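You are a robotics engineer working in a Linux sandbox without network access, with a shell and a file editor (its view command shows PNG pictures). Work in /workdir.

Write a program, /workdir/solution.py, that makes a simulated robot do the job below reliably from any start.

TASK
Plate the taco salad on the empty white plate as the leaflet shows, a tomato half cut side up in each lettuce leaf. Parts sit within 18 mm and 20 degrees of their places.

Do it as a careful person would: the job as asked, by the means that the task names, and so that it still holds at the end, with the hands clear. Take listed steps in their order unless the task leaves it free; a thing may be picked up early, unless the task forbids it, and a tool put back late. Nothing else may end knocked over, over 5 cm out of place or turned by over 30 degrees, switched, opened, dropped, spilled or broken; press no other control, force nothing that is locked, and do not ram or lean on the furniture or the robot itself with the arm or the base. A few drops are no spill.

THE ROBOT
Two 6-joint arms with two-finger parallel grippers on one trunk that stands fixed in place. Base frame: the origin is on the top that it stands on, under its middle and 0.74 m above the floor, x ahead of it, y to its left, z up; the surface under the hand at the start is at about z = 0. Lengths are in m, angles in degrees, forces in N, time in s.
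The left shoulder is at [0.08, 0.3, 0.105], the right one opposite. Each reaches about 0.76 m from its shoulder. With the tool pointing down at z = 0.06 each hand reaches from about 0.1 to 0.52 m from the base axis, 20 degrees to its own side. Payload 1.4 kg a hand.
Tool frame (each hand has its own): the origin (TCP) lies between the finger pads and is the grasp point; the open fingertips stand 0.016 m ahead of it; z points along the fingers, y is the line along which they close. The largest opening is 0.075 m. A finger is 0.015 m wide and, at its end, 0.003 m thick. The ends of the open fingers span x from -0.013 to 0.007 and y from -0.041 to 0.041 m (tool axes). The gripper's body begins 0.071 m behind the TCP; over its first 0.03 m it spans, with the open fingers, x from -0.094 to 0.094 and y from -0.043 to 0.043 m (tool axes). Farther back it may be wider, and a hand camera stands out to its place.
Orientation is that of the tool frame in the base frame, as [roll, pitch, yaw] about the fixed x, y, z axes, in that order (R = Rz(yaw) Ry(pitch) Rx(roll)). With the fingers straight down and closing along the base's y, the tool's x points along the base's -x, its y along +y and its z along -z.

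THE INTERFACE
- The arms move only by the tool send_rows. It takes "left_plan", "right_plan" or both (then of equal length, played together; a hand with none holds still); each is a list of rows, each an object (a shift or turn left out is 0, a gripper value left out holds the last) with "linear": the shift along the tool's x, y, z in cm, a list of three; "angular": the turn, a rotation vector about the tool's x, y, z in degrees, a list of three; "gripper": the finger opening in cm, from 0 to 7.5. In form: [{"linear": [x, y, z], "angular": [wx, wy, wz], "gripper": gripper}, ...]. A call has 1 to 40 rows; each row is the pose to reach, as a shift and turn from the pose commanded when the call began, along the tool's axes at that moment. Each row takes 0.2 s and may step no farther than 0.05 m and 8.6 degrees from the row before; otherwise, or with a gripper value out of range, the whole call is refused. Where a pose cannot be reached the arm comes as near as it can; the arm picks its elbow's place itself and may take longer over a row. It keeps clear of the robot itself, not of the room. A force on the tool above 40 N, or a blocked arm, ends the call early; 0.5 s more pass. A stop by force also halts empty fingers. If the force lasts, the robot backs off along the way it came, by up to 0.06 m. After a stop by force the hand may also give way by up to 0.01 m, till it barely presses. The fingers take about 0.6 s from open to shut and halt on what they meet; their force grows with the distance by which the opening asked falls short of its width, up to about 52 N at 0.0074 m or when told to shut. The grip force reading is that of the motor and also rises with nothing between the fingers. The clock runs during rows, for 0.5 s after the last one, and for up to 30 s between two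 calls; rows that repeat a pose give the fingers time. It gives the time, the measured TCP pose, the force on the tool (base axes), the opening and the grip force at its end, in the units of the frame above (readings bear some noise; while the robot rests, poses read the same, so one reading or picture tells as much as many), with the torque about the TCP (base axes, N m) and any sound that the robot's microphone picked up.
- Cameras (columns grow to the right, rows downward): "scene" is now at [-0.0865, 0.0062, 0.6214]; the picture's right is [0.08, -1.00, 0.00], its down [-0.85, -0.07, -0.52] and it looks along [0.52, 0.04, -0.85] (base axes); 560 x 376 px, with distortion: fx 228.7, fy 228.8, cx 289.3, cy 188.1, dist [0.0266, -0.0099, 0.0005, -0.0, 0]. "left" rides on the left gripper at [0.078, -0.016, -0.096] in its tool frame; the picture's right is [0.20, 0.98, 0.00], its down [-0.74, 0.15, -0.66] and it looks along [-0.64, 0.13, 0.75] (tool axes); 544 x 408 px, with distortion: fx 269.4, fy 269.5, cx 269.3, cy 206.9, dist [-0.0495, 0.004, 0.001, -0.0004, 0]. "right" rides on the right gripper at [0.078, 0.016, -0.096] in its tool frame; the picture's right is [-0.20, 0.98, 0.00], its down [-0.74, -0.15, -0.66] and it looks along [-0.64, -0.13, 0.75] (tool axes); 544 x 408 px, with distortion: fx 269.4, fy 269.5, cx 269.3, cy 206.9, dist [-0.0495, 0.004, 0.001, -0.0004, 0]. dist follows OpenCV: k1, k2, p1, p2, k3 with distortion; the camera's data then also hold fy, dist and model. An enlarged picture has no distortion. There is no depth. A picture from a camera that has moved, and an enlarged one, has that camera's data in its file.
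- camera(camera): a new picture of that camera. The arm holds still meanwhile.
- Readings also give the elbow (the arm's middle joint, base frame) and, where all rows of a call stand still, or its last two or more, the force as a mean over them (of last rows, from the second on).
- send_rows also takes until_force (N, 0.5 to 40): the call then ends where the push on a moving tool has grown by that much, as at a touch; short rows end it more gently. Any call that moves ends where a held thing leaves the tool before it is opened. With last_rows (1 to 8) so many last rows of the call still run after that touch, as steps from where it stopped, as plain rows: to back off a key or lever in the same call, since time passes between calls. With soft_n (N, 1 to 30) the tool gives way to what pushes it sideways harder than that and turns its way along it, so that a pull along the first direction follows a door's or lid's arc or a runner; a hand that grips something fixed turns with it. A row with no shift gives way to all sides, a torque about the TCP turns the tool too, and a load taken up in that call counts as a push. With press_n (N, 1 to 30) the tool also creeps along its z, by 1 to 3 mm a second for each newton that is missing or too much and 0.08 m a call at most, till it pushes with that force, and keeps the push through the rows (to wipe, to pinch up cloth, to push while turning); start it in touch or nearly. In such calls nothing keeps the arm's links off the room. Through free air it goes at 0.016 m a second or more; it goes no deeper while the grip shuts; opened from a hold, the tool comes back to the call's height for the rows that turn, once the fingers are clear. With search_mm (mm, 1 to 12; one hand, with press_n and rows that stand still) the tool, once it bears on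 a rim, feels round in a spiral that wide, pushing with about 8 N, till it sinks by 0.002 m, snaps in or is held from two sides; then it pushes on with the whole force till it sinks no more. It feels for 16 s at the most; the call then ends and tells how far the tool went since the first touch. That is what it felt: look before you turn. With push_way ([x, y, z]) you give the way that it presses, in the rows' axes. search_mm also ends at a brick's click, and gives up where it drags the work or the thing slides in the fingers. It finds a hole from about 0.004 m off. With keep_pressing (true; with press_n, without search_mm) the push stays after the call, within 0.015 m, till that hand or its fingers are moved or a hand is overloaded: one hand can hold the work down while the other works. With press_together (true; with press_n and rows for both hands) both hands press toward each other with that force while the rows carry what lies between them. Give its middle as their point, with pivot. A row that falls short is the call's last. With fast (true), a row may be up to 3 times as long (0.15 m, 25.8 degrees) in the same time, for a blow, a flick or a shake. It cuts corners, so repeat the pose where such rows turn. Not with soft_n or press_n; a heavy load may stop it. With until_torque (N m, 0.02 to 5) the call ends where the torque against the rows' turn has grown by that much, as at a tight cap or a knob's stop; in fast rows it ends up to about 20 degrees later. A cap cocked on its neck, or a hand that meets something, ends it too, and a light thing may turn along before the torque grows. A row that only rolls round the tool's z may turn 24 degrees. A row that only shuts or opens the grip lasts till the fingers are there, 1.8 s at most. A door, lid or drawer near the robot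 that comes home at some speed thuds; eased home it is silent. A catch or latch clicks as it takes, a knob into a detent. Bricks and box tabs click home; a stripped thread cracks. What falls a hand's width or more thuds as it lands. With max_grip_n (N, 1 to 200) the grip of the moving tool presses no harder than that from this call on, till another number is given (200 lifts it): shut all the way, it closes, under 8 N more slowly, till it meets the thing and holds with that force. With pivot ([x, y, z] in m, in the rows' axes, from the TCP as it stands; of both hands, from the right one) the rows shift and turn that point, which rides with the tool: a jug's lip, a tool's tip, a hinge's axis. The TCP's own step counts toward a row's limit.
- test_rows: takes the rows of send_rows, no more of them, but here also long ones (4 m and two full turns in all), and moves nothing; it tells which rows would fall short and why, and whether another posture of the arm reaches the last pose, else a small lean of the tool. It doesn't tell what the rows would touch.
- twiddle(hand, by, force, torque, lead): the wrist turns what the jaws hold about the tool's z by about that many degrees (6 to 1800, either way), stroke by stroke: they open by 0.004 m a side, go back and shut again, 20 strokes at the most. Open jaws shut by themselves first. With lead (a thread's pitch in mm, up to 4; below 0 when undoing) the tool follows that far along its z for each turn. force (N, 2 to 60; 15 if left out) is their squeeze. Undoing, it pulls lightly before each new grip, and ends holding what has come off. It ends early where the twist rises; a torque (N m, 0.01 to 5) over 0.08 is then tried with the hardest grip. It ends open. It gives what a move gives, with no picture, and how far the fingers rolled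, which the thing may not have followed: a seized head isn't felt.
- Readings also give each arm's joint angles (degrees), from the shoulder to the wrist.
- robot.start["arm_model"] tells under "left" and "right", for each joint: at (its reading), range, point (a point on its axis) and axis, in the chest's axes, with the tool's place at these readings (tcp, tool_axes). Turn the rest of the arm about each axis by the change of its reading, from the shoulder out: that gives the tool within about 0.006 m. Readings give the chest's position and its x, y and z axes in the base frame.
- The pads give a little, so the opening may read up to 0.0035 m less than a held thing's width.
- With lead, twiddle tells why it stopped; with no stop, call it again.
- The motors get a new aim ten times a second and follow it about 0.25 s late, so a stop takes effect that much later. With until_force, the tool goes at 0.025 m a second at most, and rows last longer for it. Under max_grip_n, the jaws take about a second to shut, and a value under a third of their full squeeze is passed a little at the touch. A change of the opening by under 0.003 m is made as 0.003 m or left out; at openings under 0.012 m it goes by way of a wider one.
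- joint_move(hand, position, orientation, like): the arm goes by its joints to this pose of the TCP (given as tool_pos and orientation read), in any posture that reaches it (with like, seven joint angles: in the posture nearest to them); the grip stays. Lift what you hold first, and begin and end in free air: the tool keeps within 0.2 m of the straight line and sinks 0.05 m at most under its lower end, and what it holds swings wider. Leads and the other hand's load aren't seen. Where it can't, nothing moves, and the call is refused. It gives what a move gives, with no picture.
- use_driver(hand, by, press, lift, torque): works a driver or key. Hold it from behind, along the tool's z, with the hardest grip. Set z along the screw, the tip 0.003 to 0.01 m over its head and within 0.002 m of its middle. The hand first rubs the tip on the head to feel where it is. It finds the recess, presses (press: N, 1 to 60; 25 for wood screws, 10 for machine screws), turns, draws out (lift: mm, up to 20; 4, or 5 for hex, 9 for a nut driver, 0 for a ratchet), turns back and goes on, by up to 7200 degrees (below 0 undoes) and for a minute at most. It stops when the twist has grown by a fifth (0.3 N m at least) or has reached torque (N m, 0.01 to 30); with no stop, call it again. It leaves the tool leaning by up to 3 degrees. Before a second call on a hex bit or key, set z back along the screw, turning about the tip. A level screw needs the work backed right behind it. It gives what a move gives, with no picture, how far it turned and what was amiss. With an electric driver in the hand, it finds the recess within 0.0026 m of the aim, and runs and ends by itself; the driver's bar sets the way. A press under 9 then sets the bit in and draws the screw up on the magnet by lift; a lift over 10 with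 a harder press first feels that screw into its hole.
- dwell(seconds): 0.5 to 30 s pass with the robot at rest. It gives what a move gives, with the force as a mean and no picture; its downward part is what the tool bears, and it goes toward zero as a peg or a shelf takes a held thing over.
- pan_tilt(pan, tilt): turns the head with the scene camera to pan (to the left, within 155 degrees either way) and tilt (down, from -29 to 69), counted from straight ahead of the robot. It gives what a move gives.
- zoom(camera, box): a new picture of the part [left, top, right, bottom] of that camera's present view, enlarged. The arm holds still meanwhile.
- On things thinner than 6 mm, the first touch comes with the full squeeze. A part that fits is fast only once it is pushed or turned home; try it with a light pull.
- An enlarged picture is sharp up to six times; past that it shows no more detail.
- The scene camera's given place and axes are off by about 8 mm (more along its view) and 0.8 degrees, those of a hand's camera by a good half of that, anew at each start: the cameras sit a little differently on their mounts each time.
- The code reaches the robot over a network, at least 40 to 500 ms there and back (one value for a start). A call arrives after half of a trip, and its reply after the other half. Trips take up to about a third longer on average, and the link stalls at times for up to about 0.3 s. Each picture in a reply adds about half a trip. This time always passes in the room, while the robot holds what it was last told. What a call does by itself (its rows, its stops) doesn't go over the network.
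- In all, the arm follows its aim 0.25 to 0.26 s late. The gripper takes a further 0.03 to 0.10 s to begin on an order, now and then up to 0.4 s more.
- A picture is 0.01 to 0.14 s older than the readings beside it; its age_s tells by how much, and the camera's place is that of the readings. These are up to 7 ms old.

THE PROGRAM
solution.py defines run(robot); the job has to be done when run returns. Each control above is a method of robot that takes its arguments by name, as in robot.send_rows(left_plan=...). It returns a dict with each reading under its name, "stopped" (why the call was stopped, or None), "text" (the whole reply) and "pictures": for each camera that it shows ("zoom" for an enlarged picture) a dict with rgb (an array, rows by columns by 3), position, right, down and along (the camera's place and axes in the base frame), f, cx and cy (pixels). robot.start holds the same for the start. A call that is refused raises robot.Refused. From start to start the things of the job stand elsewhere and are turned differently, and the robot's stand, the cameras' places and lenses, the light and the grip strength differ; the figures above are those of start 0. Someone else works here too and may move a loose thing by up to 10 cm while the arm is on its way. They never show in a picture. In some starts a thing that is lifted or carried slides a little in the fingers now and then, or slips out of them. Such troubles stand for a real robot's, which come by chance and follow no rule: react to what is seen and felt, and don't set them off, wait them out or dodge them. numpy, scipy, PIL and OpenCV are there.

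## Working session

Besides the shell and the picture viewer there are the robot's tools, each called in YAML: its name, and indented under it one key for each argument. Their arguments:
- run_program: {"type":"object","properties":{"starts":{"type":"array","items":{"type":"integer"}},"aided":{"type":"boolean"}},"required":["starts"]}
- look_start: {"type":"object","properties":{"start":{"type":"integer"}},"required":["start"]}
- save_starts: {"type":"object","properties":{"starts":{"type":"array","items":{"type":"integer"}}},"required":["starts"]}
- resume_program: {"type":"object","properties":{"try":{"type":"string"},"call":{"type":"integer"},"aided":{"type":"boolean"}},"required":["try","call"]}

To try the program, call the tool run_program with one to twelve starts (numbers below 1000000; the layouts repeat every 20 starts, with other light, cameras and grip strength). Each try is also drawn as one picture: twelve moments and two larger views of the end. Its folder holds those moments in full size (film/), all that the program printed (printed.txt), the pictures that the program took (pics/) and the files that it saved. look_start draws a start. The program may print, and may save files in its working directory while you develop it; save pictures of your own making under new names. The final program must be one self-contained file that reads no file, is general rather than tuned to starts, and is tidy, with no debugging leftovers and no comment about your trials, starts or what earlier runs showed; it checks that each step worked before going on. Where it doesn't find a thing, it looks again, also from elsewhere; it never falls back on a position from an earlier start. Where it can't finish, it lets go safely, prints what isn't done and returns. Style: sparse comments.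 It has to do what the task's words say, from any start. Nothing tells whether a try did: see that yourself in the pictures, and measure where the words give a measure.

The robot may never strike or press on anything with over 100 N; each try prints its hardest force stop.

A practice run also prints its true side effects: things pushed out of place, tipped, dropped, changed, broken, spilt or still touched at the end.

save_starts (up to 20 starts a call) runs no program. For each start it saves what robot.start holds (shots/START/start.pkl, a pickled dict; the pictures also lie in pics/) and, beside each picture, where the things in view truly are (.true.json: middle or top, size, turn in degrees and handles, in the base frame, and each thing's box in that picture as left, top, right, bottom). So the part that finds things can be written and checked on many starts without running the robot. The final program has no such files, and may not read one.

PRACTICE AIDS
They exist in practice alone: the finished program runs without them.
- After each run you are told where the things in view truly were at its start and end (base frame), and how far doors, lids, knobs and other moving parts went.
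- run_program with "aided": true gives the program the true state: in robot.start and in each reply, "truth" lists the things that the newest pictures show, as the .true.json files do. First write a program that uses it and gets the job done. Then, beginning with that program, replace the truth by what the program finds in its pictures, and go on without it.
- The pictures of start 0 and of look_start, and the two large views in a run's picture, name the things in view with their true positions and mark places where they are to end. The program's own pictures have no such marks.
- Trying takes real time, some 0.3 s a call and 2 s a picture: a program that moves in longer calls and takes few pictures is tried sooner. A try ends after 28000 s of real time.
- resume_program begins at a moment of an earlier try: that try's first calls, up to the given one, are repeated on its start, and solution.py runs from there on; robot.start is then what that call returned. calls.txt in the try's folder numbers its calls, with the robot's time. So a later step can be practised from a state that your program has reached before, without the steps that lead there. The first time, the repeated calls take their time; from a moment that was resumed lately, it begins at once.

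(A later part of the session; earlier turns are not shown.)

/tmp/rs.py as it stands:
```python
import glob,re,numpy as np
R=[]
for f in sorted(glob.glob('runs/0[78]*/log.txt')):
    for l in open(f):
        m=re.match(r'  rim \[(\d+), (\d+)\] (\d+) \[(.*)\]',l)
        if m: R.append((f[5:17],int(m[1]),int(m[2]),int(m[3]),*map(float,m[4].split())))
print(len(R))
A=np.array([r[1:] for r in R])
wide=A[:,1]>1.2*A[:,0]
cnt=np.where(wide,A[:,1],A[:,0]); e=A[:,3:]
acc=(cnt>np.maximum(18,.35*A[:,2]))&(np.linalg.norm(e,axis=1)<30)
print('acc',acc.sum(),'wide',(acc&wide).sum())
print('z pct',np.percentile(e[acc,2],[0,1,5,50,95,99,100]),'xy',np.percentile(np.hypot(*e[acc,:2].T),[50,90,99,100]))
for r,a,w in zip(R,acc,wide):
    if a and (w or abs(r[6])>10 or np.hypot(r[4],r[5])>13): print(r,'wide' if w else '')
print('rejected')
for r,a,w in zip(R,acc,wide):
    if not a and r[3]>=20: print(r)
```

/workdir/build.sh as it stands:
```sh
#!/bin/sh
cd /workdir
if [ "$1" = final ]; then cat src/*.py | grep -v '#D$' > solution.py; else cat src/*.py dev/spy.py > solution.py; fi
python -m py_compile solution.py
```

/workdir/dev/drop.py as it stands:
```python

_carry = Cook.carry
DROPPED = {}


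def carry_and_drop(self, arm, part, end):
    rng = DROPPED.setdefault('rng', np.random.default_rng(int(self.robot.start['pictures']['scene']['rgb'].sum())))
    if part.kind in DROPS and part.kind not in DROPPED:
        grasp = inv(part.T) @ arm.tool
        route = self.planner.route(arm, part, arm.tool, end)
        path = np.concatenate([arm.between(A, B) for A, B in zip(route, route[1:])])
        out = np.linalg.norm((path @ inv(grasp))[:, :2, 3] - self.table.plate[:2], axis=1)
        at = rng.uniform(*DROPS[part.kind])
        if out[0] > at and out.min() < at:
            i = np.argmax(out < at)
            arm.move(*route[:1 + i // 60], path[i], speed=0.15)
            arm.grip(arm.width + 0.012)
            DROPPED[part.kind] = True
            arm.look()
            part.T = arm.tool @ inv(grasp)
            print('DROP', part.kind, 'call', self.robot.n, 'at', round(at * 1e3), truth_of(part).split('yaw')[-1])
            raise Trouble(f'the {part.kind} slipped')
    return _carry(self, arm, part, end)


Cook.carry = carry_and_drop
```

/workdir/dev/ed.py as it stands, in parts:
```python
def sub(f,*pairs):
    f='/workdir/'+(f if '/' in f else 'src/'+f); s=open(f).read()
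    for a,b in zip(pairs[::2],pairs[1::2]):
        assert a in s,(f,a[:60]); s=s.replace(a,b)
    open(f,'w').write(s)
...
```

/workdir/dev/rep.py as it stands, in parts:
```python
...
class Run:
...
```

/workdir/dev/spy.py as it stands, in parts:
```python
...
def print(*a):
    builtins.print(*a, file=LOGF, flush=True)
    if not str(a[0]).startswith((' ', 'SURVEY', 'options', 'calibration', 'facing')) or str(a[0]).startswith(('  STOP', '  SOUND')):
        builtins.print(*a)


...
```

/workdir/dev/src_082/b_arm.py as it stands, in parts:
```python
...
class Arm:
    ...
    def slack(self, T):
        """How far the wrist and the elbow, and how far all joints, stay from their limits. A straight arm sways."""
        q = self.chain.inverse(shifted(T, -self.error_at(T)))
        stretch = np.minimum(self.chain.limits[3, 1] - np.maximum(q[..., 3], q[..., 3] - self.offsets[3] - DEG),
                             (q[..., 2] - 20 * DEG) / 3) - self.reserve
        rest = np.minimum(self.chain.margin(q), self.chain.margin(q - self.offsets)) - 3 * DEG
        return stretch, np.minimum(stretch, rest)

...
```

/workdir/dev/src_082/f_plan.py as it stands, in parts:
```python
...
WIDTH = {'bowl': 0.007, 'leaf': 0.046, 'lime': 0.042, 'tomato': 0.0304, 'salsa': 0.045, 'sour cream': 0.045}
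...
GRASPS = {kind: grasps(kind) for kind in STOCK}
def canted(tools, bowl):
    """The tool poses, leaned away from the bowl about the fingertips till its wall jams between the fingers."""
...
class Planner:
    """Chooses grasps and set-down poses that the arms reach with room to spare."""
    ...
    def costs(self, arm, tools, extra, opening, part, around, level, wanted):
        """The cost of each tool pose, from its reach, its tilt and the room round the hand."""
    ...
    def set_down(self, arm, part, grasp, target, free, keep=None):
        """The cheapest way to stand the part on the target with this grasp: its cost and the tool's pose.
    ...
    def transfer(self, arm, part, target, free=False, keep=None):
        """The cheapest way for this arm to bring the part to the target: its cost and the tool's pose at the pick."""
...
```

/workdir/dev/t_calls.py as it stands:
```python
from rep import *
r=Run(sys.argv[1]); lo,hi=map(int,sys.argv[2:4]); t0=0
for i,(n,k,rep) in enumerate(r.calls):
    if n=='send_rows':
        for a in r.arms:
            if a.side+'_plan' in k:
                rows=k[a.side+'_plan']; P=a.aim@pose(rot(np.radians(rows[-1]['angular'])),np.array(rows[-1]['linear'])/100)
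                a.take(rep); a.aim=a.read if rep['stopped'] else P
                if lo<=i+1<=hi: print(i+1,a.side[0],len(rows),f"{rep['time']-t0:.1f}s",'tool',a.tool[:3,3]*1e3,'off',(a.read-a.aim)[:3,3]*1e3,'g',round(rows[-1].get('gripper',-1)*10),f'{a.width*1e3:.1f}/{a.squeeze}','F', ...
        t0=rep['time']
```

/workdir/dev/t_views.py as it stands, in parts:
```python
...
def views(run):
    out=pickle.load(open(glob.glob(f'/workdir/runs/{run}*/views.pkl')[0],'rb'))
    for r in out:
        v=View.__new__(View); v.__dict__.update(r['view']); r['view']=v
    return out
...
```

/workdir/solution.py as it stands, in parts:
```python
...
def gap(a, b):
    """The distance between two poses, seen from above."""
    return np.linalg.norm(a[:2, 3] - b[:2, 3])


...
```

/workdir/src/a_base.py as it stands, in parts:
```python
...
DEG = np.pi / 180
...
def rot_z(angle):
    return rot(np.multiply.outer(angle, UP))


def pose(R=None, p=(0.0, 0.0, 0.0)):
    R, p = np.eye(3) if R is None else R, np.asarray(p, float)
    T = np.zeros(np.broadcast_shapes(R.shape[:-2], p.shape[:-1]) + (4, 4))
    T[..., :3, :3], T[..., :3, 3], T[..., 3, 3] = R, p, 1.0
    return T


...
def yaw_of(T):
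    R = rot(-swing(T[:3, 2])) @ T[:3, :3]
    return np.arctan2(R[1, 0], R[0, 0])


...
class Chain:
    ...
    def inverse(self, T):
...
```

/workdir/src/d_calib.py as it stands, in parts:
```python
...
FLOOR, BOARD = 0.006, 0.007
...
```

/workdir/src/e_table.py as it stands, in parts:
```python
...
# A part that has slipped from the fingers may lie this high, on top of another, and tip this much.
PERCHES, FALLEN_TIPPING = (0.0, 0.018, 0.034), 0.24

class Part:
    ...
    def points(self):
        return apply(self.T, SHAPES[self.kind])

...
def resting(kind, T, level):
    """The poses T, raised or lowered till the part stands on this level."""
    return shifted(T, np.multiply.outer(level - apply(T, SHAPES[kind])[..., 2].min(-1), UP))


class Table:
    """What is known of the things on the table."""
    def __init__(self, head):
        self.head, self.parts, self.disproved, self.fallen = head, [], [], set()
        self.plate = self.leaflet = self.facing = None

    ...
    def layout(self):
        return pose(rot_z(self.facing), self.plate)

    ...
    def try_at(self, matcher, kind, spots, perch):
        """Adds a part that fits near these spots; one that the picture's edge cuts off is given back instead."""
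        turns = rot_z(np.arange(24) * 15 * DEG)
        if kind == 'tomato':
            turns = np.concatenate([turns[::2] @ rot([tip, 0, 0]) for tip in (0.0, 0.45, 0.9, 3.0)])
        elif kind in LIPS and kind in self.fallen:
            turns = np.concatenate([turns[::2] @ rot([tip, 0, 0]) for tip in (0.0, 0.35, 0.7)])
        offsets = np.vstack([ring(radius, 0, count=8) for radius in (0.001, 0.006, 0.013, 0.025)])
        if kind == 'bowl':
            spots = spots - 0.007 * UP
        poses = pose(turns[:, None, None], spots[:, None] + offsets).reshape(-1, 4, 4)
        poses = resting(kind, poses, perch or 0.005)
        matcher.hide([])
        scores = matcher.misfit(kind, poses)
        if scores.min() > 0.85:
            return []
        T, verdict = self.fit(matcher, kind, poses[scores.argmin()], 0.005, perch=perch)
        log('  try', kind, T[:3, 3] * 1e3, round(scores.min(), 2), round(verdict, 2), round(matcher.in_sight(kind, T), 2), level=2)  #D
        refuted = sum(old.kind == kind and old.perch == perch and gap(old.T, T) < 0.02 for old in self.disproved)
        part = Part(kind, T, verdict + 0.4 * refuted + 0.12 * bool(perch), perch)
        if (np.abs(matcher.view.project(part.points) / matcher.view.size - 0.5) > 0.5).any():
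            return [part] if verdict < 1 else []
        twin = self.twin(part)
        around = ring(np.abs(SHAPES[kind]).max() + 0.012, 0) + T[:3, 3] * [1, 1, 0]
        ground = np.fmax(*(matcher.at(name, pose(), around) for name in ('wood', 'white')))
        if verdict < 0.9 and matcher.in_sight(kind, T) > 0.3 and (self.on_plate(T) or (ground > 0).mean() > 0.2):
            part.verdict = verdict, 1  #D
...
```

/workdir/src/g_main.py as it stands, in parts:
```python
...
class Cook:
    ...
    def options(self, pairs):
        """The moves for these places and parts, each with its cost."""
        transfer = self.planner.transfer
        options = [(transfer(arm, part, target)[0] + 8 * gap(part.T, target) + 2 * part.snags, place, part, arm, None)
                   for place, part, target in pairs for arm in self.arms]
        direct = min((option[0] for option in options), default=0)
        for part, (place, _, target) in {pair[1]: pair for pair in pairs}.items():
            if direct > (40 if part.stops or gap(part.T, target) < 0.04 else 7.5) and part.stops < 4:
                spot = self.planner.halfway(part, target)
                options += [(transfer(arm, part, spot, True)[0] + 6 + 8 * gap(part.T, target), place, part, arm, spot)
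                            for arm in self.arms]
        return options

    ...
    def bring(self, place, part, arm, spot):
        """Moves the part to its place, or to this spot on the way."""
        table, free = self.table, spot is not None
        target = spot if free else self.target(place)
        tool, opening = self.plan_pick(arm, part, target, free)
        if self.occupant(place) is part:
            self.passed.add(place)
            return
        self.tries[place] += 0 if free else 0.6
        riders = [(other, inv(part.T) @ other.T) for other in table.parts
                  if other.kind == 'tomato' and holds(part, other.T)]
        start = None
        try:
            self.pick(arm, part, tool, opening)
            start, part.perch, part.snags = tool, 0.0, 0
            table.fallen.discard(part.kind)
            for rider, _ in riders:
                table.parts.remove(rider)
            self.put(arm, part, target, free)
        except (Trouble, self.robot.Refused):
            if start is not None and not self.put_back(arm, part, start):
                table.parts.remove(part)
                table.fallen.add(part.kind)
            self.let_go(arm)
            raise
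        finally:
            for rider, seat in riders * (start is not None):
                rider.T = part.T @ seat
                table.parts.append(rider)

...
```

```bash
cd /workdir; for f in $(grep -l "slipped" runs/0[0-7]*/printed.txt runs/08[0-3]*/printed.txt); do echo -n "$(echo $f | cut -d/ -f2): $(grep slipped $f | cut -d' ' -f2 | tr '\n' ',') | "; done; echo; ls -d runs/0[5-8]* | wc -l; grep -n -B4 -A3 "STOP 424" runs/084_start120/log.txt | cut -c1-190; grep -A22 "DROP salsa" runs/084_start123/log.txt | cut -c1-190
```

```text
046_start13: leaf, | 046_start17: tomato, | 062_start12: the, | 070_start54: bowl, | 081_start62: bowl, | 081_start82: salsa, | 081_start97: sour, | 082_start103: sour, | 082_start116: salsa, | 
116
138-  perch 0.018 0.3 against 0.0 0.28
139-  perch 0.034 1.01 against 0.0 0.28
140-  hover salsa True (0.28 1.00) shift [  9.7   8.6 -13.4] z 1.1 tilt 40 | err [-7.2  2.8  2.4] yaw 88 ttilt 49 z 0.024
141-  shut True 0.0471 5.6 tilt 20 opening 67 elbow 133
142:  STOP 424 stopped in row 15 (left hand): the held thing left the tool; the commanded pose is now the measured one
143-  SHORT []
144-the salsa slipped; looking again
145-SURVEY 439 11  worst salsa 0.54 bow1/4 lea3/3 lea4/4 lea2/4 tom1/2 tom5/2 tom4/2 sou1/1 sal16/5
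DROP salsa call 373 at 155  34 ttilt 57 z 0.024
the salsa slipped; looking again
SURVEY 399 10 ['sour cream'] worst salsa 0.71 bow3/4 lea2/3 lea1/3 lea1/3 tom4/3 tom4/2 tom4/3
options [(5.3, 156, 'l', False), (1003.1, 156, 'r', False)]
  perch 0.0 0.51 against 0.034 1.05
  perch 0.018 0.74 against 0.0 0.51
  perch 0.034 1.51 against 0.0 0.51
  hover salsa True (0.51 1.00) shift [ 11.8  15.  -40.9] z 3.5 tilt 0 | err [-27.2 282.8  -5.5] yaw -65 ttilt 57 z 0.024
  shut False 0.0 32.4 tilt 11 opening 67 elbow 108
the fingers missed the salsa; looking again
SURVEY 428 10 ['sour cream'] worst salsa 0.73 bow3/4 lea2/3 lea1/3 lea1/3 tom4/3 tom5/2 tom0/5
options [(1003.2, 156, 'l', False), (1003.2, 156, 'r', False)]
the left arm finds no way with the salsa; looking again
SURVEY 444 10 ['sour cream'] worst salsa 0.75 bow3/4 lea2/3 lea1/3 lea1/3 tom4/3 tom4/2 tom0/5
options [(1005.2, 156, 'l', False), (1005.2, 156, 'r', False)]
the left arm finds no way with the salsa; looking again
SURVEY 460 10 ['sour cream'] worst salsa 0.73 bow3/4 lea2/3 lea1/3 lea1/3 tom4/3 tom5/2 tom0/5
options [(1007.2, 156, 'l', False), (1007.2, 156, 'r', False)]
the left arm finds no way with the salsa; looking again
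SURVEY 476 10 ['sour cream'] worst salsa 0.75 bow3/4 lea2/3 lea1/3 lea1/3 tom4/3 tom5/2 tom0/5
options [(1009.2, 156, 'l', False), (1009.2, 156, 'r', False)]
the left arm finds no way with the salsa; looking again
SURVEY 492 10 ['sour cream'] worst salsa 0.8 bow3/4 lea2/3 lea1/3 lea1/3 tom4/3 tom5/2 tom1/5
```

```bash
cd /workdir; head -26 runs/084_start123/log.txt | cut -c1-190; grep -B3 -A1 "no way" runs/083_start101/log.txt | cut -c1-170 | head -50; grep -c "no way" runs/0{79,80,81,82}*/printed.txt | grep -v ":0"
```

```text
calibration [ 1.   0.3  4.9 -4.5  4.8 -0.9] [(array([ 0.3, -0.3,  0.1, -1.6,  0.8, -0.3]), array([ 1.4, -0.1, -7.3])), (array([-0.7,  0.2,  0.2, -0.3, -0.7,  0.1]), array([-1.7, -1.7,  0.1])
facing -0.0834649444186343 -1.8 plate [349.5 110.    0. ]
SURVEY 44 11  worst bowl 0.49 
options [(6.9, None, 'l', False), (1002.1, None, 'r', False)]
  hover bowl True (0.46 1.00) shift [  2.3 -11.    1.2] z 4.3 tilt 0 | err [11.2 -9.2 -2.7] yaw -4 ttilt 0 z 0.034
the left arm finds no way with the bowl; looking again
SURVEY 55 11  worst bowl 0.48 
options [(8.5, None, 'l', False), (12.2, None, 'l', True)]
  hover bowl True (0.44 1.00) shift [0.8 1.2 2. ] z 5.2 tilt 0 | err [ 9.6  2.9 -1.8] yaw -3 ttilt 0 z 0.034
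the left arm finds no way with the bowl; looking again
SURVEY 66 11  worst bowl 0.48 
options [(10.6, None, 'l', False), (12.3, None, 'l', True)]
  hover bowl True (0.46 1.00) shift [ 0.1 -0.8  1.4] z 4.8 tilt 0 | err [ 8.9  1.  -2.2] yaw -2 ttilt 0 z 0.034
  narrowed 0.0075 2.6
  canted 0.0075 2.5
  canted 0.0078 3.1
  shut True 0.0078 3.1 tilt 26 opening 29 elbow 131
  in hand 0.59 [3.7 0.8 1.9] [ 0.7  2.  -3.5] 0.0078 3.4 | err [12.   4.1  1.7] yaw -2 ttilt 14 z 0.098
  rim [51, 50] 50 [-1.1 -3.3 -2.3]
  set down 1.8 tilt 27 lean 0 off [ 0. -0.  0.] elbow 71
  rim [83, 83] 87 [-0.7 -1.2 -1.1]
  put (0.39 1.00) [-2.  -3.7  0.9] yaw -2 tilt 0 | err [ 8.  -0.4  0.9] yaw -3 ttilt 0 z 0.033
SURVEY 97 11  worst leaf 0.37 bow3/3
options [(4.6, 68, 'l', False), (5.1, 0, 'l', False)]
  hover leaf True (0.46 1.00) shift [-8.2 -2.2  9.5] z 10.1 tilt 0 | err [ 2.7 -3.3  2.6] yaw -2 ttilt 0 z 0.018
  touch 44.4 1.0
runs/082_start101/printed.txt:7
runs/082_start114/printed.txt:1
```

```bash
cd /workdir/dev; cat > t_x.py <<'E'
from rep import *
r=Run('084_start123'); V=views('084_start123')
t=Table(None); t.leaflet,t.facing=r.leaflet,r.facing; n,t.plate,parts=r.parts[1]; t.parts=[Part(*p) for p in parts]
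P=Planner(t,r.arms); a=r.arms[0]; b=[p for p in t.parts if p.kind=='bowl'][0]
target=resting('bowl',t.layout@pose(rot_z(-90*DEG)),FLOOR)
for T in (b.T,V[1]['T'],V[2]['T']):
    b.T=T; styles=GRASPS['bowl']; tools=(T@styles).reshape(-1,4,4); s=WIDTH['bowl']+.011,b,T,b.points[:,2].min(),.006
    c1=P.costs(a,canted(tools,b),-4,*s); c2=P.costs(a,tools,0,*s); c3=np.array([P.set_down(a,b,g[0],target,False)[0] for g in styles])
    print(T[:3,3]*1e3,round(yaw_of(T)/DEG,1),P.transfer(a,b,target)[0])
    for i in np.argsort(c1+c2+c3)[:5]: print('  ',i,c1[i].round(1),c2[i].round(1),c3[i].round(1),np.degrees([a.slack(canted(tools,b))[1][i],a.slack(tools)[1][i]]),np.degrees(a.chain.inverse(canted(tools,b))[i]).round())
print(np.degrees(a.chain.limits).round().tolist())
E
python t_x.py
```

```text
[446.8 356.7  30.2] -172.1 4.921742126068514
   46 0.1 1.8 2.1 [2.  2.2] [ -15.  -13.  147.    8.   70. -113.]
   2 -0.2 1.7 1123.9 [10.9 10.3] [-11. -14. 151.  -0.  92. 104.]
   3 -0.1 1.7 1490.6 [28.1 32. ] [  8.  -8. 144.   3. 104. -62.]
   47 -0.2 1.7 1518.6 [10.1  9.5] [  -7.  -14.  151.   -0.   87. -105.]
   1 -0.1 1.6 1526.5 [3.  3.1] [ -2. -13. 147.   7. 109. 112.]
[447.6 357.9  32.2] -175.3 1000.0
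   2 -0.2 1.7 1123.9 [15.3 14.8] [-14. -14. 151.   0.  88.  99.]
   3 -0.1 1.7 1490.6 [27.2 32.1] [  6. -10. 145.   3. 100. -66.]
   47 -0.2 1.7 1518.6 [5.7 5. ] [  -9.  -14.  151.    1.   83. -109.]
   1 -0.4 1.4 1526.5 [7.7 7.7] [ -5. -14. 148.   6. 106. 107.]
   11 0.0 1.7 1929.1 [8.1 5.6] [ 16.  42.  75.  75. 131.   8.]
[446.9 356.   31.8] -173.9 1000.0
   2 -0.2 1.7 1123.9 [13.2 12.6] [-12. -14. 151.   0.  90. 101.]
   3 -0.1 1.7 1490.6 [27.6 32. ] [  7.  -9. 144.   3. 102. -64.]
   47 -0.2 1.7 1518.6 [7.9 7.2] [  -8.  -14.  151.    0.   85. -107.]
   1 -0.3 1.4 1526.5 [5.4 5.4] [ -3. -14. 148.   7. 107. 109.]
   11 0.6 2.0 1929.1 [6.2 4.4] [ 16.  43.  73.  77. 131.   9.]
[[-148.0, 173.0], [-88.0, 118.0], [2.0, 175.0], [-88.0, 88.0], [2.0, 178.0], [-118.0, 118.0]]
```

```bash
cd /workdir/dev; cat > e.py <<'E'
from ed import *
sub('e_table.py',
"self.disproved, self.fallen = head, [], [], set()","self.disproved, self.fallen = head, [], [], {}",
"for tip in (0.0, 0.35, 0.7)])","for tip in (0.0, 0.35, 0.7, 1.0)])",
"(0.0, 0.018, 0.034), 0.24","(0.0, 0.018, 0.034), 0.28",
"""        refuted = sum(""","""        verdict += np.clip(2 * (gap(self.fallen.get(kind, T), T) - 0.1), 0, 0.4)
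        refuted = sum(""")
sub('g_main.py',"table.fallen.discard(part.kind)","table.fallen.pop(part.kind, None)","table.fallen.add(part.kind)","table.fallen[part.kind] = part.T","2 * part.snags","3 * part.snags")
E
python e.py; cd ..; ./build.sh; (cat dev/drop.py; echo "DROPS={'salsa':(0.12,0.19),'sour cream':(0.12,0.19),'leaf':(0.11,0.18),'tomato':(0.11,0.18)}") >> solution.py; python -m py_compile solution.py; awk 'length>120 && !/#D$/' src/*.py
```

```text
(no output)
```

run_program:
  starts: [123,127,128,129]
  aided: true

```text
start 123: the program ran to its end; ended at 1251 s after 945 calls; force stops 0; side effects: none; picture: runs/085_start123/film.png
truly, at the start (base frame, m): serving plate middle [0.344, 0.111, 0.012], turned -89.0 degrees; filled tortilla bowl middle [0.438, 0.355, 0.034], turned -172.0 degrees; salsa pot middle [0.314, 0.37, 0.022], turned -120.0 degrees; sour cream pot middle [0.212, 0.329, 0.02], turned 1.0 degrees; lettuce leaf middle [0.249, -0.151, 0.018], turned -84.0 degrees; vine tomato half middle [0.469, -0.242, 0.015], turned -73.0 degrees; lettuce leaf middle [0.35, -0.14, 0.018], turned -91.0 degrees; vine tomato half middle [0.262, -0.287, 0.015], turned 65.0 degrees; lettuce leaf middle [0.435, -0.107, 0.018], turned -112.0 degrees; vine tomato half middle [0.374, -0.309, 0.015], turned -13.0 degrees; lime wedge middle [0.311, -0.255, 0.019], turned -90.0 degrees; lime wedge middle [0.176, -0.094, 0.012], turned 147.0 degrees; prep board middle [0.35, 0.375, 0.004], turned -90.0 degrees; prep board middle [0.35, -0.195, 0.004], turned -90.0 degrees; plating leaflet middle [0.62, 0.096, 0.133], turned -91.0 degrees; checked tea towel middle [0.367, 0.635, 0.024], its own corners [[0.404, 0.584, 0.001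], [0.246, 0.652, 0.001], [0.293, 0.568, 0.001], [0.553, 0.699, 0.001]], 17% lying open
truly, at the end (base frame, m): serving plate middle [0.344, 0.111, 0.012], turned -89.0 degrees; filled tortilla bowl middle [0.341, 0.108, 0.033], turned -86.0 degrees; salsa pot middle [0.296, 0.266, 0.024], turned -158.0 degrees; sour cream pot middle [0.253, 0.142, 0.028], turned -111.0 degrees; lettuce leaf middle [0.438, 0.114, 0.017], turned 93.0 degrees; vine tomato half middle [0.376, 0.026, 0.017], turned -166.0 degrees; lettuce leaf middle [0.378, 0.196, 0.017], turned -20.0 degrees; vine tomato half middle [0.38, 0.197, 0.017], turned 86.0 degrees; lettuce leaf middle [0.376, 0.026, 0.017], turned -160.0 degrees; vine tomato half middle [0.439, 0.116, 0.017], turned -32.0 degrees; lime wedge middle [0.296, 0.193, 0.018], turned 29.0 degrees; lime wedge middle [0.304, 0.029, 0.018], turned 157.0 degrees; checked tea towel middle [0.367, 0.635, 0.024], its own corners [[0.404, 0.584, 0.001], [0.246, 0.652, 0.001], [0.293, 0.568, 0.001], [0.553, 0.699, 0.001]], 17% lying open
the left arm finds no way with the bowl; looking again
DROP leaf call 104 at 174  8 ttilt 11 z 0.014
the leaf slipped; looking again
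the left arm finds no way with the leaf; looking again
  STOP 176 stopped in row 1 (left hand): the held thing left the tool; the commanded pose is now the measured one
the left arm finds no way with the leaf; looking again
the fingers missed the leaf; looking again
the left arm finds no way with the leaf; looking again
the leaf is not where it was; looking again
the fingers missed the leaf; looking again
the fingers missed the leaf; looking again
DROP tomato call 355 at 163  -47 ttilt 0 z 0.008
the tomato slipped; looking again
DROP sour cream call 512 at 123  18 ttilt 88 z 0.028
the sour cream slipped; looking again
DROP salsa call 551 at 142  -37 ttilt 58 z 0.024
the salsa slipped; looking again
Not done: sour cream at -156 degrees, salsa at 156 degrees
FINAL tries {('bowl', None): 1.4, ('leaf', 0): 1.4, ('leaf', 68): 4.4, ('leaf', -68): 2.0, ('tomato', -68): 2.0, ('sour cream', -156): 5, ('salsa', 156): 5} cpu 212
SCORE bow4/4 lea4/3 lea1/2 lea2/-2 tom6 tom3 tom2 sou68t88 sal123t58 lim10/4 lim2/2

start 127: the program ran to its end; ended at 1847 s after 1412 calls; force stops 0; side effects: none; picture: runs/085_start127/film.png
truly, at the start (base frame, m): serving plate middle [0.341, 0.055, 0.012], turned -85.0 degrees; filled tortilla bowl middle [0.444, 0.404, 0.034], turned 55.0 degrees; salsa pot middle [0.171, 0.352, 0.015], turned -179.0 degrees; sour cream pot middle [0.246, 0.298, 0.022], turned 31.0 degrees; lettuce leaf middle [0.201, -0.167, 0.014], turned 138.0 degrees; vine tomato half middle [0.488, -0.364, 0.008], turned 77.0 degrees; lettuce leaf middle [0.312, -0.183, 0.018], turned 140.0 degrees; vine tomato half middle [0.378, -0.326, 0.015], turned 93.0 degrees; lettuce leaf middle [0.474, -0.245, 0.018], turned -156.0 degrees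; vine tomato half middle [0.367, -0.273, 0.015], turned -90.0 degrees; lime wedge middle [0.313, -0.303, 0.019], turned -90.0 degrees; lime wedge middle [0.258, -0.303, 0.019], turned -84.0 degrees; prep board middle [0.36, 0.329, 0.004], turned -91.0 degrees; prep board middle [0.351, -0.243, 0.004], turned -90.0 degrees; checked tea towel middle [0.367, 0.585, 0.024], its own corners [[0.404, 0.534, 0.001], [0.246, 0.602, 0.001], [0.293, 0.518, 0.001], [0.553, 0.649, 0.001]], 17% lying open; plating leaflet middle [0.627, 0.04, 0.133], turned -93.0 degrees
truly, at the end (base frame, m): serving plate middle [0.341, 0.055, 0.012], turned -85.0 degrees; filled tortilla bowl middle [0.343, 0.058, 0.033], turned -99.0 degrees; salsa pot middle [0.26, 0.092, 0.021], turned 28.0 degrees; sour cream pot middle [0.303, 0.118, 0.028], turned -173.0 degrees; lettuce leaf middle [0.436, 0.06, 0.017], turned 91.0 degrees; vine tomato half middle [0.377, 0.145, 0.017], turned -143.0 degrees; lettuce leaf middle [0.372, -0.033, 0.017], turned 25.0 degrees; vine tomato half middle [0.438, 0.062, 0.017], turned 156.0 degrees; lettuce leaf middle [0.376, 0.145, 0.017], turned -29.0 degrees; vine tomato half middle [0.373, -0.031, 0.02], turned -61.0 degrees; lime wedge middle [0.304, -0.027, 0.018], turned 157.0 degrees; lime wedge middle [0.295, 0.157, 0.013], turned 29.0 degrees; checked tea towel middle [0.367, 0.585, 0.024], its own corners [[0.404, 0.534, 0.001], [0.246, 0.602, 0.001], [0.293, 0.518, 0.001], [0.553, 0.649, 0.001]], 17% lying open
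truly, parts that move: light switch rocker turns from -7 (shut) to 7 (open) degrees: 7 at the start, 7 to 7 on the way, 7 at the end
  STOP 60 stopped in row 4 (left hand): the held thing left the tool; the commanded pose is now the measured one
DROP leaf call 87 at 114  9 ttilt 0 z 0.017
the leaf slipped; looking again
  STOP 150 stopped in row 1 (left hand): the held thing left the tool; the commanded pose is now the measured one
DROP tomato call 245 at 143  61 ttilt 165 z 0.012
the tomato slipped; looking again
the tomato does not show clearly; looking again
  STOP 324 stopped in row 1 (right hand): the held thing left the tool; the commanded pose is now the measured one
the tomato does not show clearly; looking again
the tomato slipped; looking again
DROP sour cream call 563 at 135  81 ttilt 88 z 0.028
the sour cream slipped; looking again
DROP salsa call 597 at 164  24 ttilt 0 z 0.015
the salsa slipped; looking again
the lime did not come down; looking again
the lime did not come down; looking again
the lime did not come down; looking again
the lime did not come down; looking again
the lime did not come down; looking again
  STOP 1148 stopped in row 1 (right hand): the held thing left the tool; the commanded pose is now the measured one
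the tomato does not show clearly; looking again
the tomato does not show clearly; looking again
the tomato does not show clearly; looking again
Not done: tomato at -68 degrees, sour cream at -156 degrees, lime at 115 degrees
FINAL tries {('leaf', 68): 2.4, ('leaf', -68): 2.0, ('tomato', -68): 5.2, ('sour cream', -156): 5, ('salsa', 156): 2.0, ('lime', 115): 6.4} cpu 228
SCORE bow4/-9 lea6/1 lea6/-7 lea5/3 tom9 tom6 tom3t168 sou110t88 sal2 lim21/4t124 lim2/2

start 128: the program ran to its end; ended at 1591 s after 1256 calls; force stops 0; side effects: none; picture: runs/085_start128/film.png
truly, at the start (base frame, m): serving plate middle [0.36, 0.1, 0.012], turned -90.0 degrees; filled tortilla bowl middle [0.436, 0.359, 0.034], turned 9.0 degrees; salsa pot middle [0.325, 0.321, 0.022], turned 89.0 degrees; lettuce leaf middle [0.267, -0.14, 0.018], turned -86.0 degrees; vine tomato half middle [0.257, -0.319, 0.01], turned -175.0 degrees; lettuce leaf middle [0.35, -0.14, 0.018], turned -91.0 degrees; vine tomato half middle [0.309, -0.32, 0.01], turned 62.0 degrees; lettuce leaf middle [0.474, -0.115, 0.018], turned 109.0 degrees; vine tomato half middle [0.471, -0.266, 0.015], turned -54.0 degrees; lime wedge middle [0.311, -0.255, 0.019], turned -90.0 degrees; lime wedge middle [0.256, -0.255, 0.019], turned -84.0 degrees; prep board middle [0.366, 0.401, 0.004], turned -80.0 degrees; prep board middle [0.35, -0.195, 0.004], turned -90.0 degrees; plating leaflet middle [0.628, 0.086, 0.133], turned -89.0 degrees; checked tea towel middle [0.367, 0.635, 0.024], its own corners [[0.404, 0.584, 0.001], [0.246, 0.652, 0.001], [0.293, 0.568, 0.001], [0.553, 0.699, 0.001]], 17% lying open
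truly, at the end (base frame, m): serving plate middle [0.36, 0.1, 0.012], turned -90.0 degrees; filled tortilla bowl middle [0.364, 0.095, 0.033], turned -105.0 degrees; salsa pot middle [0.368, 0.162, 0.028], turned 17.0 degrees; sour cream pot middle [0.273, 0.061, 0.021], turned -36.0 degrees; lettuce leaf middle [0.454, 0.099, 0.017], turned 88.0 degrees; vine tomato half middle [0.456, 0.094, 0.017], turned -58.0 degrees; lettuce leaf middle [0.406, 0.19, 0.017], turned -34.0 degrees; vine tomato half middle [0.405, 0.193, 0.017], turned 89.0 degrees; lettuce leaf middle [0.389, 0.024, 0.017], turned 21.0 degrees; vine tomato half middle [0.389, 0.021, 0.017], turned -33.0 degrees; lime wedge middle [0.316, 0.02, 0.018], turned 152.0 degrees; lime wedge middle [0.323, 0.189, 0.018], turned 23.0 degrees; checked tea towel middle [0.367, 0.635, 0.024], its own corners [[0.404, 0.584, 0.001], [0.246, 0.652, 0.001], [0.293, 0.568, 0.001], [0.553, 0.699, 0.001]], 17% lying open
DROP leaf call 88 at 138  -29 ttilt 33 z 0.022
the leaf slipped; looking again
the fingers missed the leaf; looking again
DROP tomato call 280 at 140  69 ttilt 38 z 0.016
the tomato slipped; looking again
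DROP salsa call 427 at 128  -7 ttilt 88 z 0.028
the salsa slipped; looking again
DROP sour cream call 470 at 153  86 ttilt 0 z 0.015
the sour cream slipped; looking again
the salsa is not where it was; looking again
the salsa is not where it was; looking again
the lime is not where it was; looking again
the lime did not come down; looking again
the lime did not come down; looking again
the lime did not come down; looking again
the lime did not come down; looking again
the lime did not come down; looking again
the lime did not come down; looking again
Not done: salsa at 156 degrees
FINAL tries {('leaf', -68): 3.0, ('tomato', -68): 2.0, ('sour cream', -156): 2.0, ('salsa', 156): 5, ('lime', 115): 5.0} cpu 226
SCORE bow6/-15 lea3/-2 lea13/-12 lea10/-1 tom8 tom14 tom7 sou4 sal94t89 lim7/-2 lim6/-3

start 129: the program ran to its end; ended at 1660 s after 1101 calls; force stops 0; side effects: none; picture: runs/085_start129/film.png
truly, at the start (base frame, m): serving plate middle [0.352, 0.107, 0.012], turned -89.0 degrees; filled tortilla bowl middle [0.386, 0.355, 0.034], turned -163.0 degrees; salsa pot middle [0.203, 0.31, 0.019], turned -92.0 degrees; lettuce leaf middle [0.209, -0.113, 0.015], turned 0.0 degrees; vine tomato half middle [0.463, -0.256, 0.015], turned -76.0 degrees; lettuce leaf middle [0.325, -0.114, 0.018], turned 77.0 degrees; vine tomato half middle [0.485, -0.308, 0.01], turned 95.0 degrees; lettuce leaf middle [0.456, -0.152, 0.018], turned 9.0 degrees; vine tomato half middle [0.366, -0.308, 0.015], turned -75.0 degrees; lime wedge middle [0.311, -0.255, 0.019], turned -90.0 degrees; lime wedge middle [0.256, -0.255, 0.019], turned -84.0 degrees; prep board middle [0.35, 0.375, 0.004], turned -90.0 degrees; prep board middle [0.35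, -0.195, 0.004], turned -90.0 degrees; plating leaflet middle [0.629, 0.085, 0.133], turned -88.0 degrees; checked tea towel middle [0.367, 0.635, 0.024], its own corners [[0.404, 0.584, 0.001], [0.246, 0.652, 0.001], [0.293, 0.568, 0.001], [0.553, 0.699, 0.001]], 17% lying open
truly, at the end (base frame, m): serving plate middle [0.352, 0.107, 0.012], turned -89.0 degrees; filled tortilla bowl middle [0.349, 0.104, 0.033], turned -91.0 degrees; salsa pot middle [0.281, 0.262, 0.022], turned -1.0 degrees; sour cream pot middle [0.28, 0.141, 0.028], turned 41.0 degrees; lettuce leaf middle [0.388, 0.197, 0.017], turned 163.0 degrees; vine tomato half middle [0.389, 0.017, 0.017], turned -139.0 degrees; lettuce leaf middle [0.388, 0.02, 0.017], turned 14.0 degrees; vine tomato half middle [0.388, 0.2, 0.017], turned -161.0 degrees; lettuce leaf middle [0.448, 0.111, 0.017], turned -92.0 degrees; vine tomato half middle [0.451, 0.112, 0.017], turned -132.0 degrees; lime wedge middle [0.311, 0.026, 0.018], turned 155.0 degrees; lime wedge middle [0.313, 0.191, 0.018], turned 23.0 degrees; checked tea towel middle [0.367, 0.635, 0.024], its own corners [[0.404, 0.584, 0.001], [0.246, 0.652, 0.001], [0.293, 0.568, 0.001], [0.553, 0.699, 0.001]], 17% lying open
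DROP leaf call 123 at 111  21 ttilt 0 z 0.017
the leaf slipped; looking again
  STOP 209 stopped in row 1 (right hand): the held thing left the tool; the commanded pose is now the measured one
  STOP 240 stopped in row 1 (left hand): the held thing left the tool; the commanded pose is now the measured one
DROP tomato call 278 at 123  -65 ttilt 14 z 0.015
the tomato slipped; looking again
DROP sour cream call 405 at 135  -11 ttilt 88 z 0.028
the sour cream slipped; looking again
the sour cream is not where it was; looking again
the sour cream is not where it was; looking again
the left arm finds no way with the sour cream; looking again
the fingers missed the sour cream; looking again
DROP salsa call 572 at 145  90 ttilt 88 z 0.022
the salsa slipped; looking again
  STOP 860 stopped in row 3 (left hand): the held thing left the tool; the commanded pose is now the measured one
the sour cream slipped; looking again
the fingers missed the sour cream; looking again
the left arm finds no way with the salsa; looking again
the left arm finds no way with the salsa; looking again
the left arm finds no way with the salsa; looking again
the left arm finds no way with the salsa; looking again
the left arm finds no way with the salsa; looking again
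the left arm finds no way with the salsa; looking again
the left arm finds no way with the salsa; looking again
Not done: sour cream at -156 degrees, salsa at 156 degrees
FINAL tries {('bowl', None): 4.0, ('leaf', -68): 2.0, ('tomato', -68): 2.0, ('sour cream', -156): 5.0, ('salsa', 156): 5.0} cpu 222
SCORE bow4/-1 lea6/-2 lea6/5 lea3/-8 tom9 tom9 tom6 sou72t88 sal119t88 lim2/-2 lim3/0
```

```bash
cd /workdir; for d in runs/08[45]_*; do echo "== $d"; grep -m1 "^  put" $d/log.txt | cut -c1-150; grep "^SURVEY" $d/log.txt | awk '{for(i=1;i<=NF;i++) if($i ~ /^bow[0-9]/) printf "%s ", $i}' | cut -c1-170; echo; done; sed -i 's#runs/0\[78\]\*#runs/08[45]*#' /tmp/rs.py; python /tmp/rs.py | head -30
```

```text
== runs/084_start120
  put (0.31 0.99) [-0.7 -2.3  1.4] yaw -17 tilt 0 | err [-3.9 -2.2  1.4] yaw 2 ttilt 0 z 0.033
bow1/2 bow2/3 bow1/3 bow1/4 bow1/4 bow1/4 bow1/4 bow1/4 bow1/4 bow1/4 bow1/4 bow1/4 bow1/4 bow4/5 bow4/5 bow4/5 bow4/5 bow4/5 bow4/5 bow4/5 bow4/5 

== runs/084_start122
  put (0.46 1.00) [-2.7 -0.2  2.2] yaw -75 tilt 0 | err [4.2 3.3 2.2] yaw 1 ttilt 0 z 0.033
bow2/2 bow2/3 bow1/4 bow1/4 bow1/4 bow1/4 bow1/4 bow2/4 bow1/4 bow1/4 bow2/4 bow1/4 bow1/4 bow1/4 bow1/4 bow1/4 bow1/4 bow1/4 bow1/4 

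== runs/084_start123
  put (0.39 1.00) [-2.  -3.7  0.9] yaw -2 tilt 0 | err [ 8.  -0.4  0.9] yaw -3 ttilt 0 z 0.033
bow3/3 bow3/4 bow3/4 bow3/4 bow3/4 bow3/4 bow3/4 bow3/4 bow3/4 bow3/4 bow3/4 bow3/4 bow3/4 bow3/4 bow3/4 bow3/4 bow3/4 bow3/4 bow3/4 bow3/4 bow3/4 bow3/4 bow3/4 bow3/4 bo

== runs/084_start125
  put (0.25 1.00) [-1.3  0.2 -0.1] yaw -1 tilt 0 | err [-1.4  1.6 -0.1] yaw 3 ttilt 0 z 0.033
bow2/3 bow2/3 bow3/4 bow3/4 bow3/5 bow3/5 bow2/5 bow2/6 bow2/5 bow2/6 bow2/6 bow2/6 bow2/6 bow2/4 bow2/4 

== runs/085_start123
  put (0.42 1.00) [-1.4 -1.3  0.8] yaw 0 tilt 0 | err [ 8.2 -0.9  0.8] yaw -3 ttilt 0 z 0.033
bow2/3 bow2/3 bow2/3 bow2/3 bow3/3 bow2/3 bow2/3 bow2/3 bow3/3 bow3/3 bow2/3 bow2/4 bow2/4 bow2/4 bow2/4 bow2/4 bow2/4 bow2/4 bow2/4 bow2/4 bow2/4 bow2/4 bow2/4 bow2/4 bo

== runs/085_start127
  put (0.30 0.99) [-1.4  1.2  0.4] yaw -2 tilt 0 | err [ -1.9 -14.3   0.4] yaw -1 ttilt 0 z 0.033
bow3/3 bow3/3 bow3/3 bow3/3 bow3/3 bow3/4 bow3/4 bow3/4 bow3/4 bow3/4 bow3/4 bow7/5 bow7/5 bow7/5 bow7/5 bow7/5 bow7/5 bow7/5 bow7/5 bow7/5 bow7/5 bow7/5 bow7/5 bow7/5 bo

== runs/085_start128
  put (0.30 1.00) [-1.3  2.4 -0. ] yaw -1 tilt 0 | err [ 4.5 -3.9 -0. ] yaw 1 ttilt 0 z 0.033
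bow4/3 bow4/3 bow4/3 bow4/3 bow4/4 bow4/4 bow3/5 bow3/5 bow3/5 bow3/6 bow3/6 bow3/6 bow3/6 bow3/6 bow3/6 bow3/6 bow3/6 bow3/6 bow3/6 bow3/6 bow3/6 bow3/6 bow3/6 bow3/6 bo

== runs/085_start129
  put (0.33 0.98) [12.4 -5.1  1.7] yaw 0 tilt 0 | err [ 1.  -2.1  1.7] yaw 1 ttilt 0 z 0.033
bow8/3 bow1/3 bow1/3 bow1/3 bow1/4 bow1/4 bow1/4 bow1/5 bow1/5 bow1/6 bow1/6 bow4/5 bow4/5 bow4/5 bow3/5 bow12/6 bow1/4 bow1/4 bow1/4 bow1/4 bow1/4 bow1/4 bow1/4 bow1/4 b

231
acc 230 wide 0
z pct [-2.6   -2.542 -1.5   -0.1    1.155  2.113  3.3  ] xy [1.74642492 4.57217832 8.30309041 9.37443332]
rejected
```

```bash
cd /workdir; grep -B7 -A1 -m2 "lime did not come down" runs/085_start128/log.txt | cut -c1-170; echo; grep -A40 "DROP leaf" runs/085_start123/log.txt | grep -v "rim \[\|set down\|miss \[" | cut -c1-170 | head -60
```

```text
  hover lime True (0.50 1.00) shift [-2.1 -3.5  3.9] z 4.2 tilt 0 | err [ 1.6 -2.8  4.2] yaw 1 ttilt 0 z 0.012
  shut True 0.0405 7.1 tilt 10 opening 64 elbow 92
  detour 7 1.16 0.4
  in hand 1.16 [ 0.   0.9 -0.1] [-0.9 -0.2  1.1] 0.0405 6.8 | err [ 5.4 -0.6 -0.5] yaw 1 ttilt 4 z 0.094
  rim [101, 101] 117 [-1. -2.  1.]
  set down 3.5 tilt 14 lean 4 off [-3.3  1.2  1. ] elbow 120
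  detour 26 1.88 0.42
the lime did not come down; looking again
SURVEY 861 10 ['salsa'] worst leaf 0.98 bow3/6 lea2/3 lea2/10 lea5/4 tom4/2 tom5/3 tom5/3 sou1/2 lim2/3
--
  hover lime True (0.11 1.00) shift [ 3.8 -0.  -1.2] z -0.9 tilt 0 | err [ 8.2  0.6 -0.9] yaw 1 ttilt 0 z 0.012
  shut True 0.0413 5.5 tilt 11 opening 64 elbow 115
  detour 7 0.72 0.33
  in hand 0.38 [ 0.9 -0.3  1. ] [-0.9 -3.  -3.3] 0.041 4.6 | err [7.3 1.4 1.6] yaw 7 ttilt 16 z 0.093
  rim [51, 51] 51 [-3.5 -3.1 -1.3]
  set down 6.2 tilt 19 lean 11 off [-1.4  3.2  4.3] elbow 44
  detour 27 0.94 0.35
the lime did not come down; looking again
SURVEY 952 10 ['salsa'] worst leaf 1.0 bow3/6 lea2/4 lea2/10 lea5/4 tom4/2 tom5/3 tom5/3 sou2/2 lim2/4

DROP leaf call 104 at 174  8 ttilt 11 z 0.014
the leaf slipped; looking again
SURVEY 120 11  worst leaf 0.7 bow2/3
options [(3.6, 0, 'l', False), (3.7, -68, 'l', False)]
  perch 0.0 0.67 against 0.034 0.7
  perch 0.018 0.69 against 0.034 0.7
  perch 0.034 0.69 against 0.034 0.7
  hover leaf True (0.70 1.00) shift [25.1 -1.  -0.5] z 28.2 tilt 33 | err [ 5.4  2.  32.3] yaw 12 ttilt 11 z 0.014
the left arm finds no way with the leaf; looking again
SURVEY 130 11  worst leaf 0.36 bow2/3
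options [(4.8, -68, 'r', False), (5.0, -68, 'r', False)]
  perch 0.0 0.43 against 0.0 0.43
  perch 0.018 0.44 against 0.0 0.43
  perch 0.034 0.77 against 0.0 0.43
  hover leaf True (0.43 1.00) shift [-8.1 -1.1  5.3] z 6.0 tilt 0 | err [ 2.3 -2.4 -1.5] yaw 1 ttilt 0 z 0.018
  shut True 0.0441 1.4 tilt 8 opening 68 elbow 49
  in hand 0.39 [-0.4 -0.7 -0.3] [1.  1.6 0.3] 0.0441 1.4 | err [ 8.7 -0.2 -0.7] yaw 1 ttilt 4 z 0.093
  put (0.58 1.00) [-1.8 -1.3  1.3] yaw -2 tilt 0 | err [ 4.6 -1.6  0.8] yaw 0 ttilt 0 z 0.017
SURVEY 161 11  worst leaf 0.36 bow2/3 lea1/4
options [(4.9, 0, 'l', False), (5.9, 68, 'l', False)]
  hover leaf True (0.38 1.00) shift [ 4.  -2.4  5.1] z 11.5 tilt 0 | err [ 9.6 -2.4  4. ] yaw -2 ttilt 0 z 0.018
  touch 44.699999999999996 0.4
  STOP 176 stopped in row 1 (left hand): the held thing left the tool; the commanded pose is now the measured one
  SHORT []
  shut True 0.0432 2.9 tilt 13 opening 68 elbow 50
  detour 5 2.67 1.96
  in hand 0.26 [1.  1.2 0.7] [2.3 0.2 1.2] 0.0432 3.0 | err [-0.2 -2.8 -3.1] yaw -2 ttilt 11 z 0.092
  put (0.42 1.00) [ 3.9 -2.8  0.5] yaw -1 tilt 0 | err [ 5.4 -6.8  0. ] yaw -4 ttilt 0 z 0.017
SURVEY 196 11  worst leaf 0.33 bow3/3 lea3/3 lea1/3
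options [(7.3, 68, 'l', False), (55.8, 68, 'r', False)]
  hover leaf True (0.51 1.00) shift [ 11.7  -8.9 -12.8] z 17.8 tilt 31 | err [-8.1 -5.4 21.4] yaw -17 ttilt 11 z 0.014
the left arm finds no way with the leaf; looking again
SURVEY 206 11  worst leaf 0.39 bow2/3 lea3/3 lea1/3
options [(8.3, 68, 'r', True), (8.4, 68, 'l', True)]
  hover leaf True (0.53 1.00) shift [13.4 -5.9 -7.7] z 19.4 tilt 32 | err [-4.1 -2.9 23.3] yaw -15 ttilt 11 z 0.014
```

```bash
cd /workdir/dev; grep -n "SURVEY\|did not come\|  put\|set down" ../runs/085_start128/log.txt | sed -n '/SURVEY 7/,$p' | cut -c1-120 | head -14;  python t_calls.py 085_start128 830 850 | cut -c1-150
```

```text
15:SURVEY 73 11  worst bowl 0.33 bow4/3
21:SURVEY 102 11  worst leaf 0.72 bow4/3 lea10/7
37:SURVEY 139 11  worst leaf 0.4 bow4/3 lea10/4
46:  set down 1.1 tilt 8 lean 0 off [0. 0. 0.] elbow 63
48:  put (0.46 1.00) [-0.4 -0.1  1.3] yaw 5 tilt 0 | err [ 6.3 -0.2  0.8] yaw 2 ttilt 0 z 0.017
49:SURVEY 169 11  worst lime 0.33 bow4/3 lea2/3
57:  set down 7.8 tilt 9 lean 6 off [ 3.5 -0.   1.8] elbow 60
59:  put (0.40 1.00) [3.5 1.2 0.4] yaw 0 tilt 0 | err [ 4.3 -0.2 -0.1] yaw 1 ttilt 0 z 0.017
60:SURVEY 201 11  worst bowl 0.4 bow4/4 lea2/3 lea2/3
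66:  set down 0.1 tilt 2 lean 0 off [0. 0. 0.] elbow 115
68:  put (0.44 1.00) [0.1 0.  1. ] yaw 0 tilt 0 | err [ 8.1 -3.4  0.5] yaw 2 ttilt 0 z 0.011
69:SURVEY 232 11  worst bowl 0.4 bow4/4 lea2/4 lea2/3
76:  set down 9.3 tilt 11 lean 12 off [1.4 3.2 2.6] elbow 80
78:  put (0.50 1.00) [-0.4  2.5  0.8] yaw 1 tilt 0 | err [ 1.5 -0.9  0.3] yaw 1 ttilt 0 z 0.017
831 l 3 2.3s tool [328.8 184.2  56.8] off [269.4  22.6  14.4] g -10 40.6/5.0 F [0.7, 0.5, 11.2] 
833 l 16 5.0s tool [167.3 -69.3  97.1] off [ 231.2 -499.2   -2.7] g -10 40.6/5.9 F [-1.3, 4.6, -2.4] 
834 l 3 1.2s tool [166.4 -70.2  97.8] off [ 230.3 -500.1   -1.7] g -10 40.6/5.6 F [0.2, 1.2, -0.6] 
835 l 5 1.6s tool [166.2 -70.9  40.3] off [ 231.  -500.    -0.6] g -10 40.6/6.0 F [-0.2, 1.0, 0.3] 
837 l 5 2.7s tool [169.2 -71.   23.9] off [ 235.8 -497.8   -1.2] g -10 40.6/5.6 F [-2.0, 1.9, 0.5] 
838 l 1 1.0s tool [168.4 -70.2  22.6] off [ 235.  -497.    -2.5] g 50 49.6/0.1 F [-0.3, 0.7, -0.1] 
839 l 1 0.8s tool [168.4 -70.2  22.6] off [ 235.  -497.    -2.5] g -10 49.6/0.1 F [-0.1, -0.1, 0.6] 
840 l 6 1.8s tool [165.7 -64.   68.4] off [ 224.8 -493.    -6.2] g -10 49.6/0.1 F [0.8, -0.3, -0.1] 
841 l 28 6.2s tool [-32.5 564.7 150.5] off [-601.   317.7    5.9] g 75 74.6/0.0 F [0.5, -3.6, -1.7] 
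```

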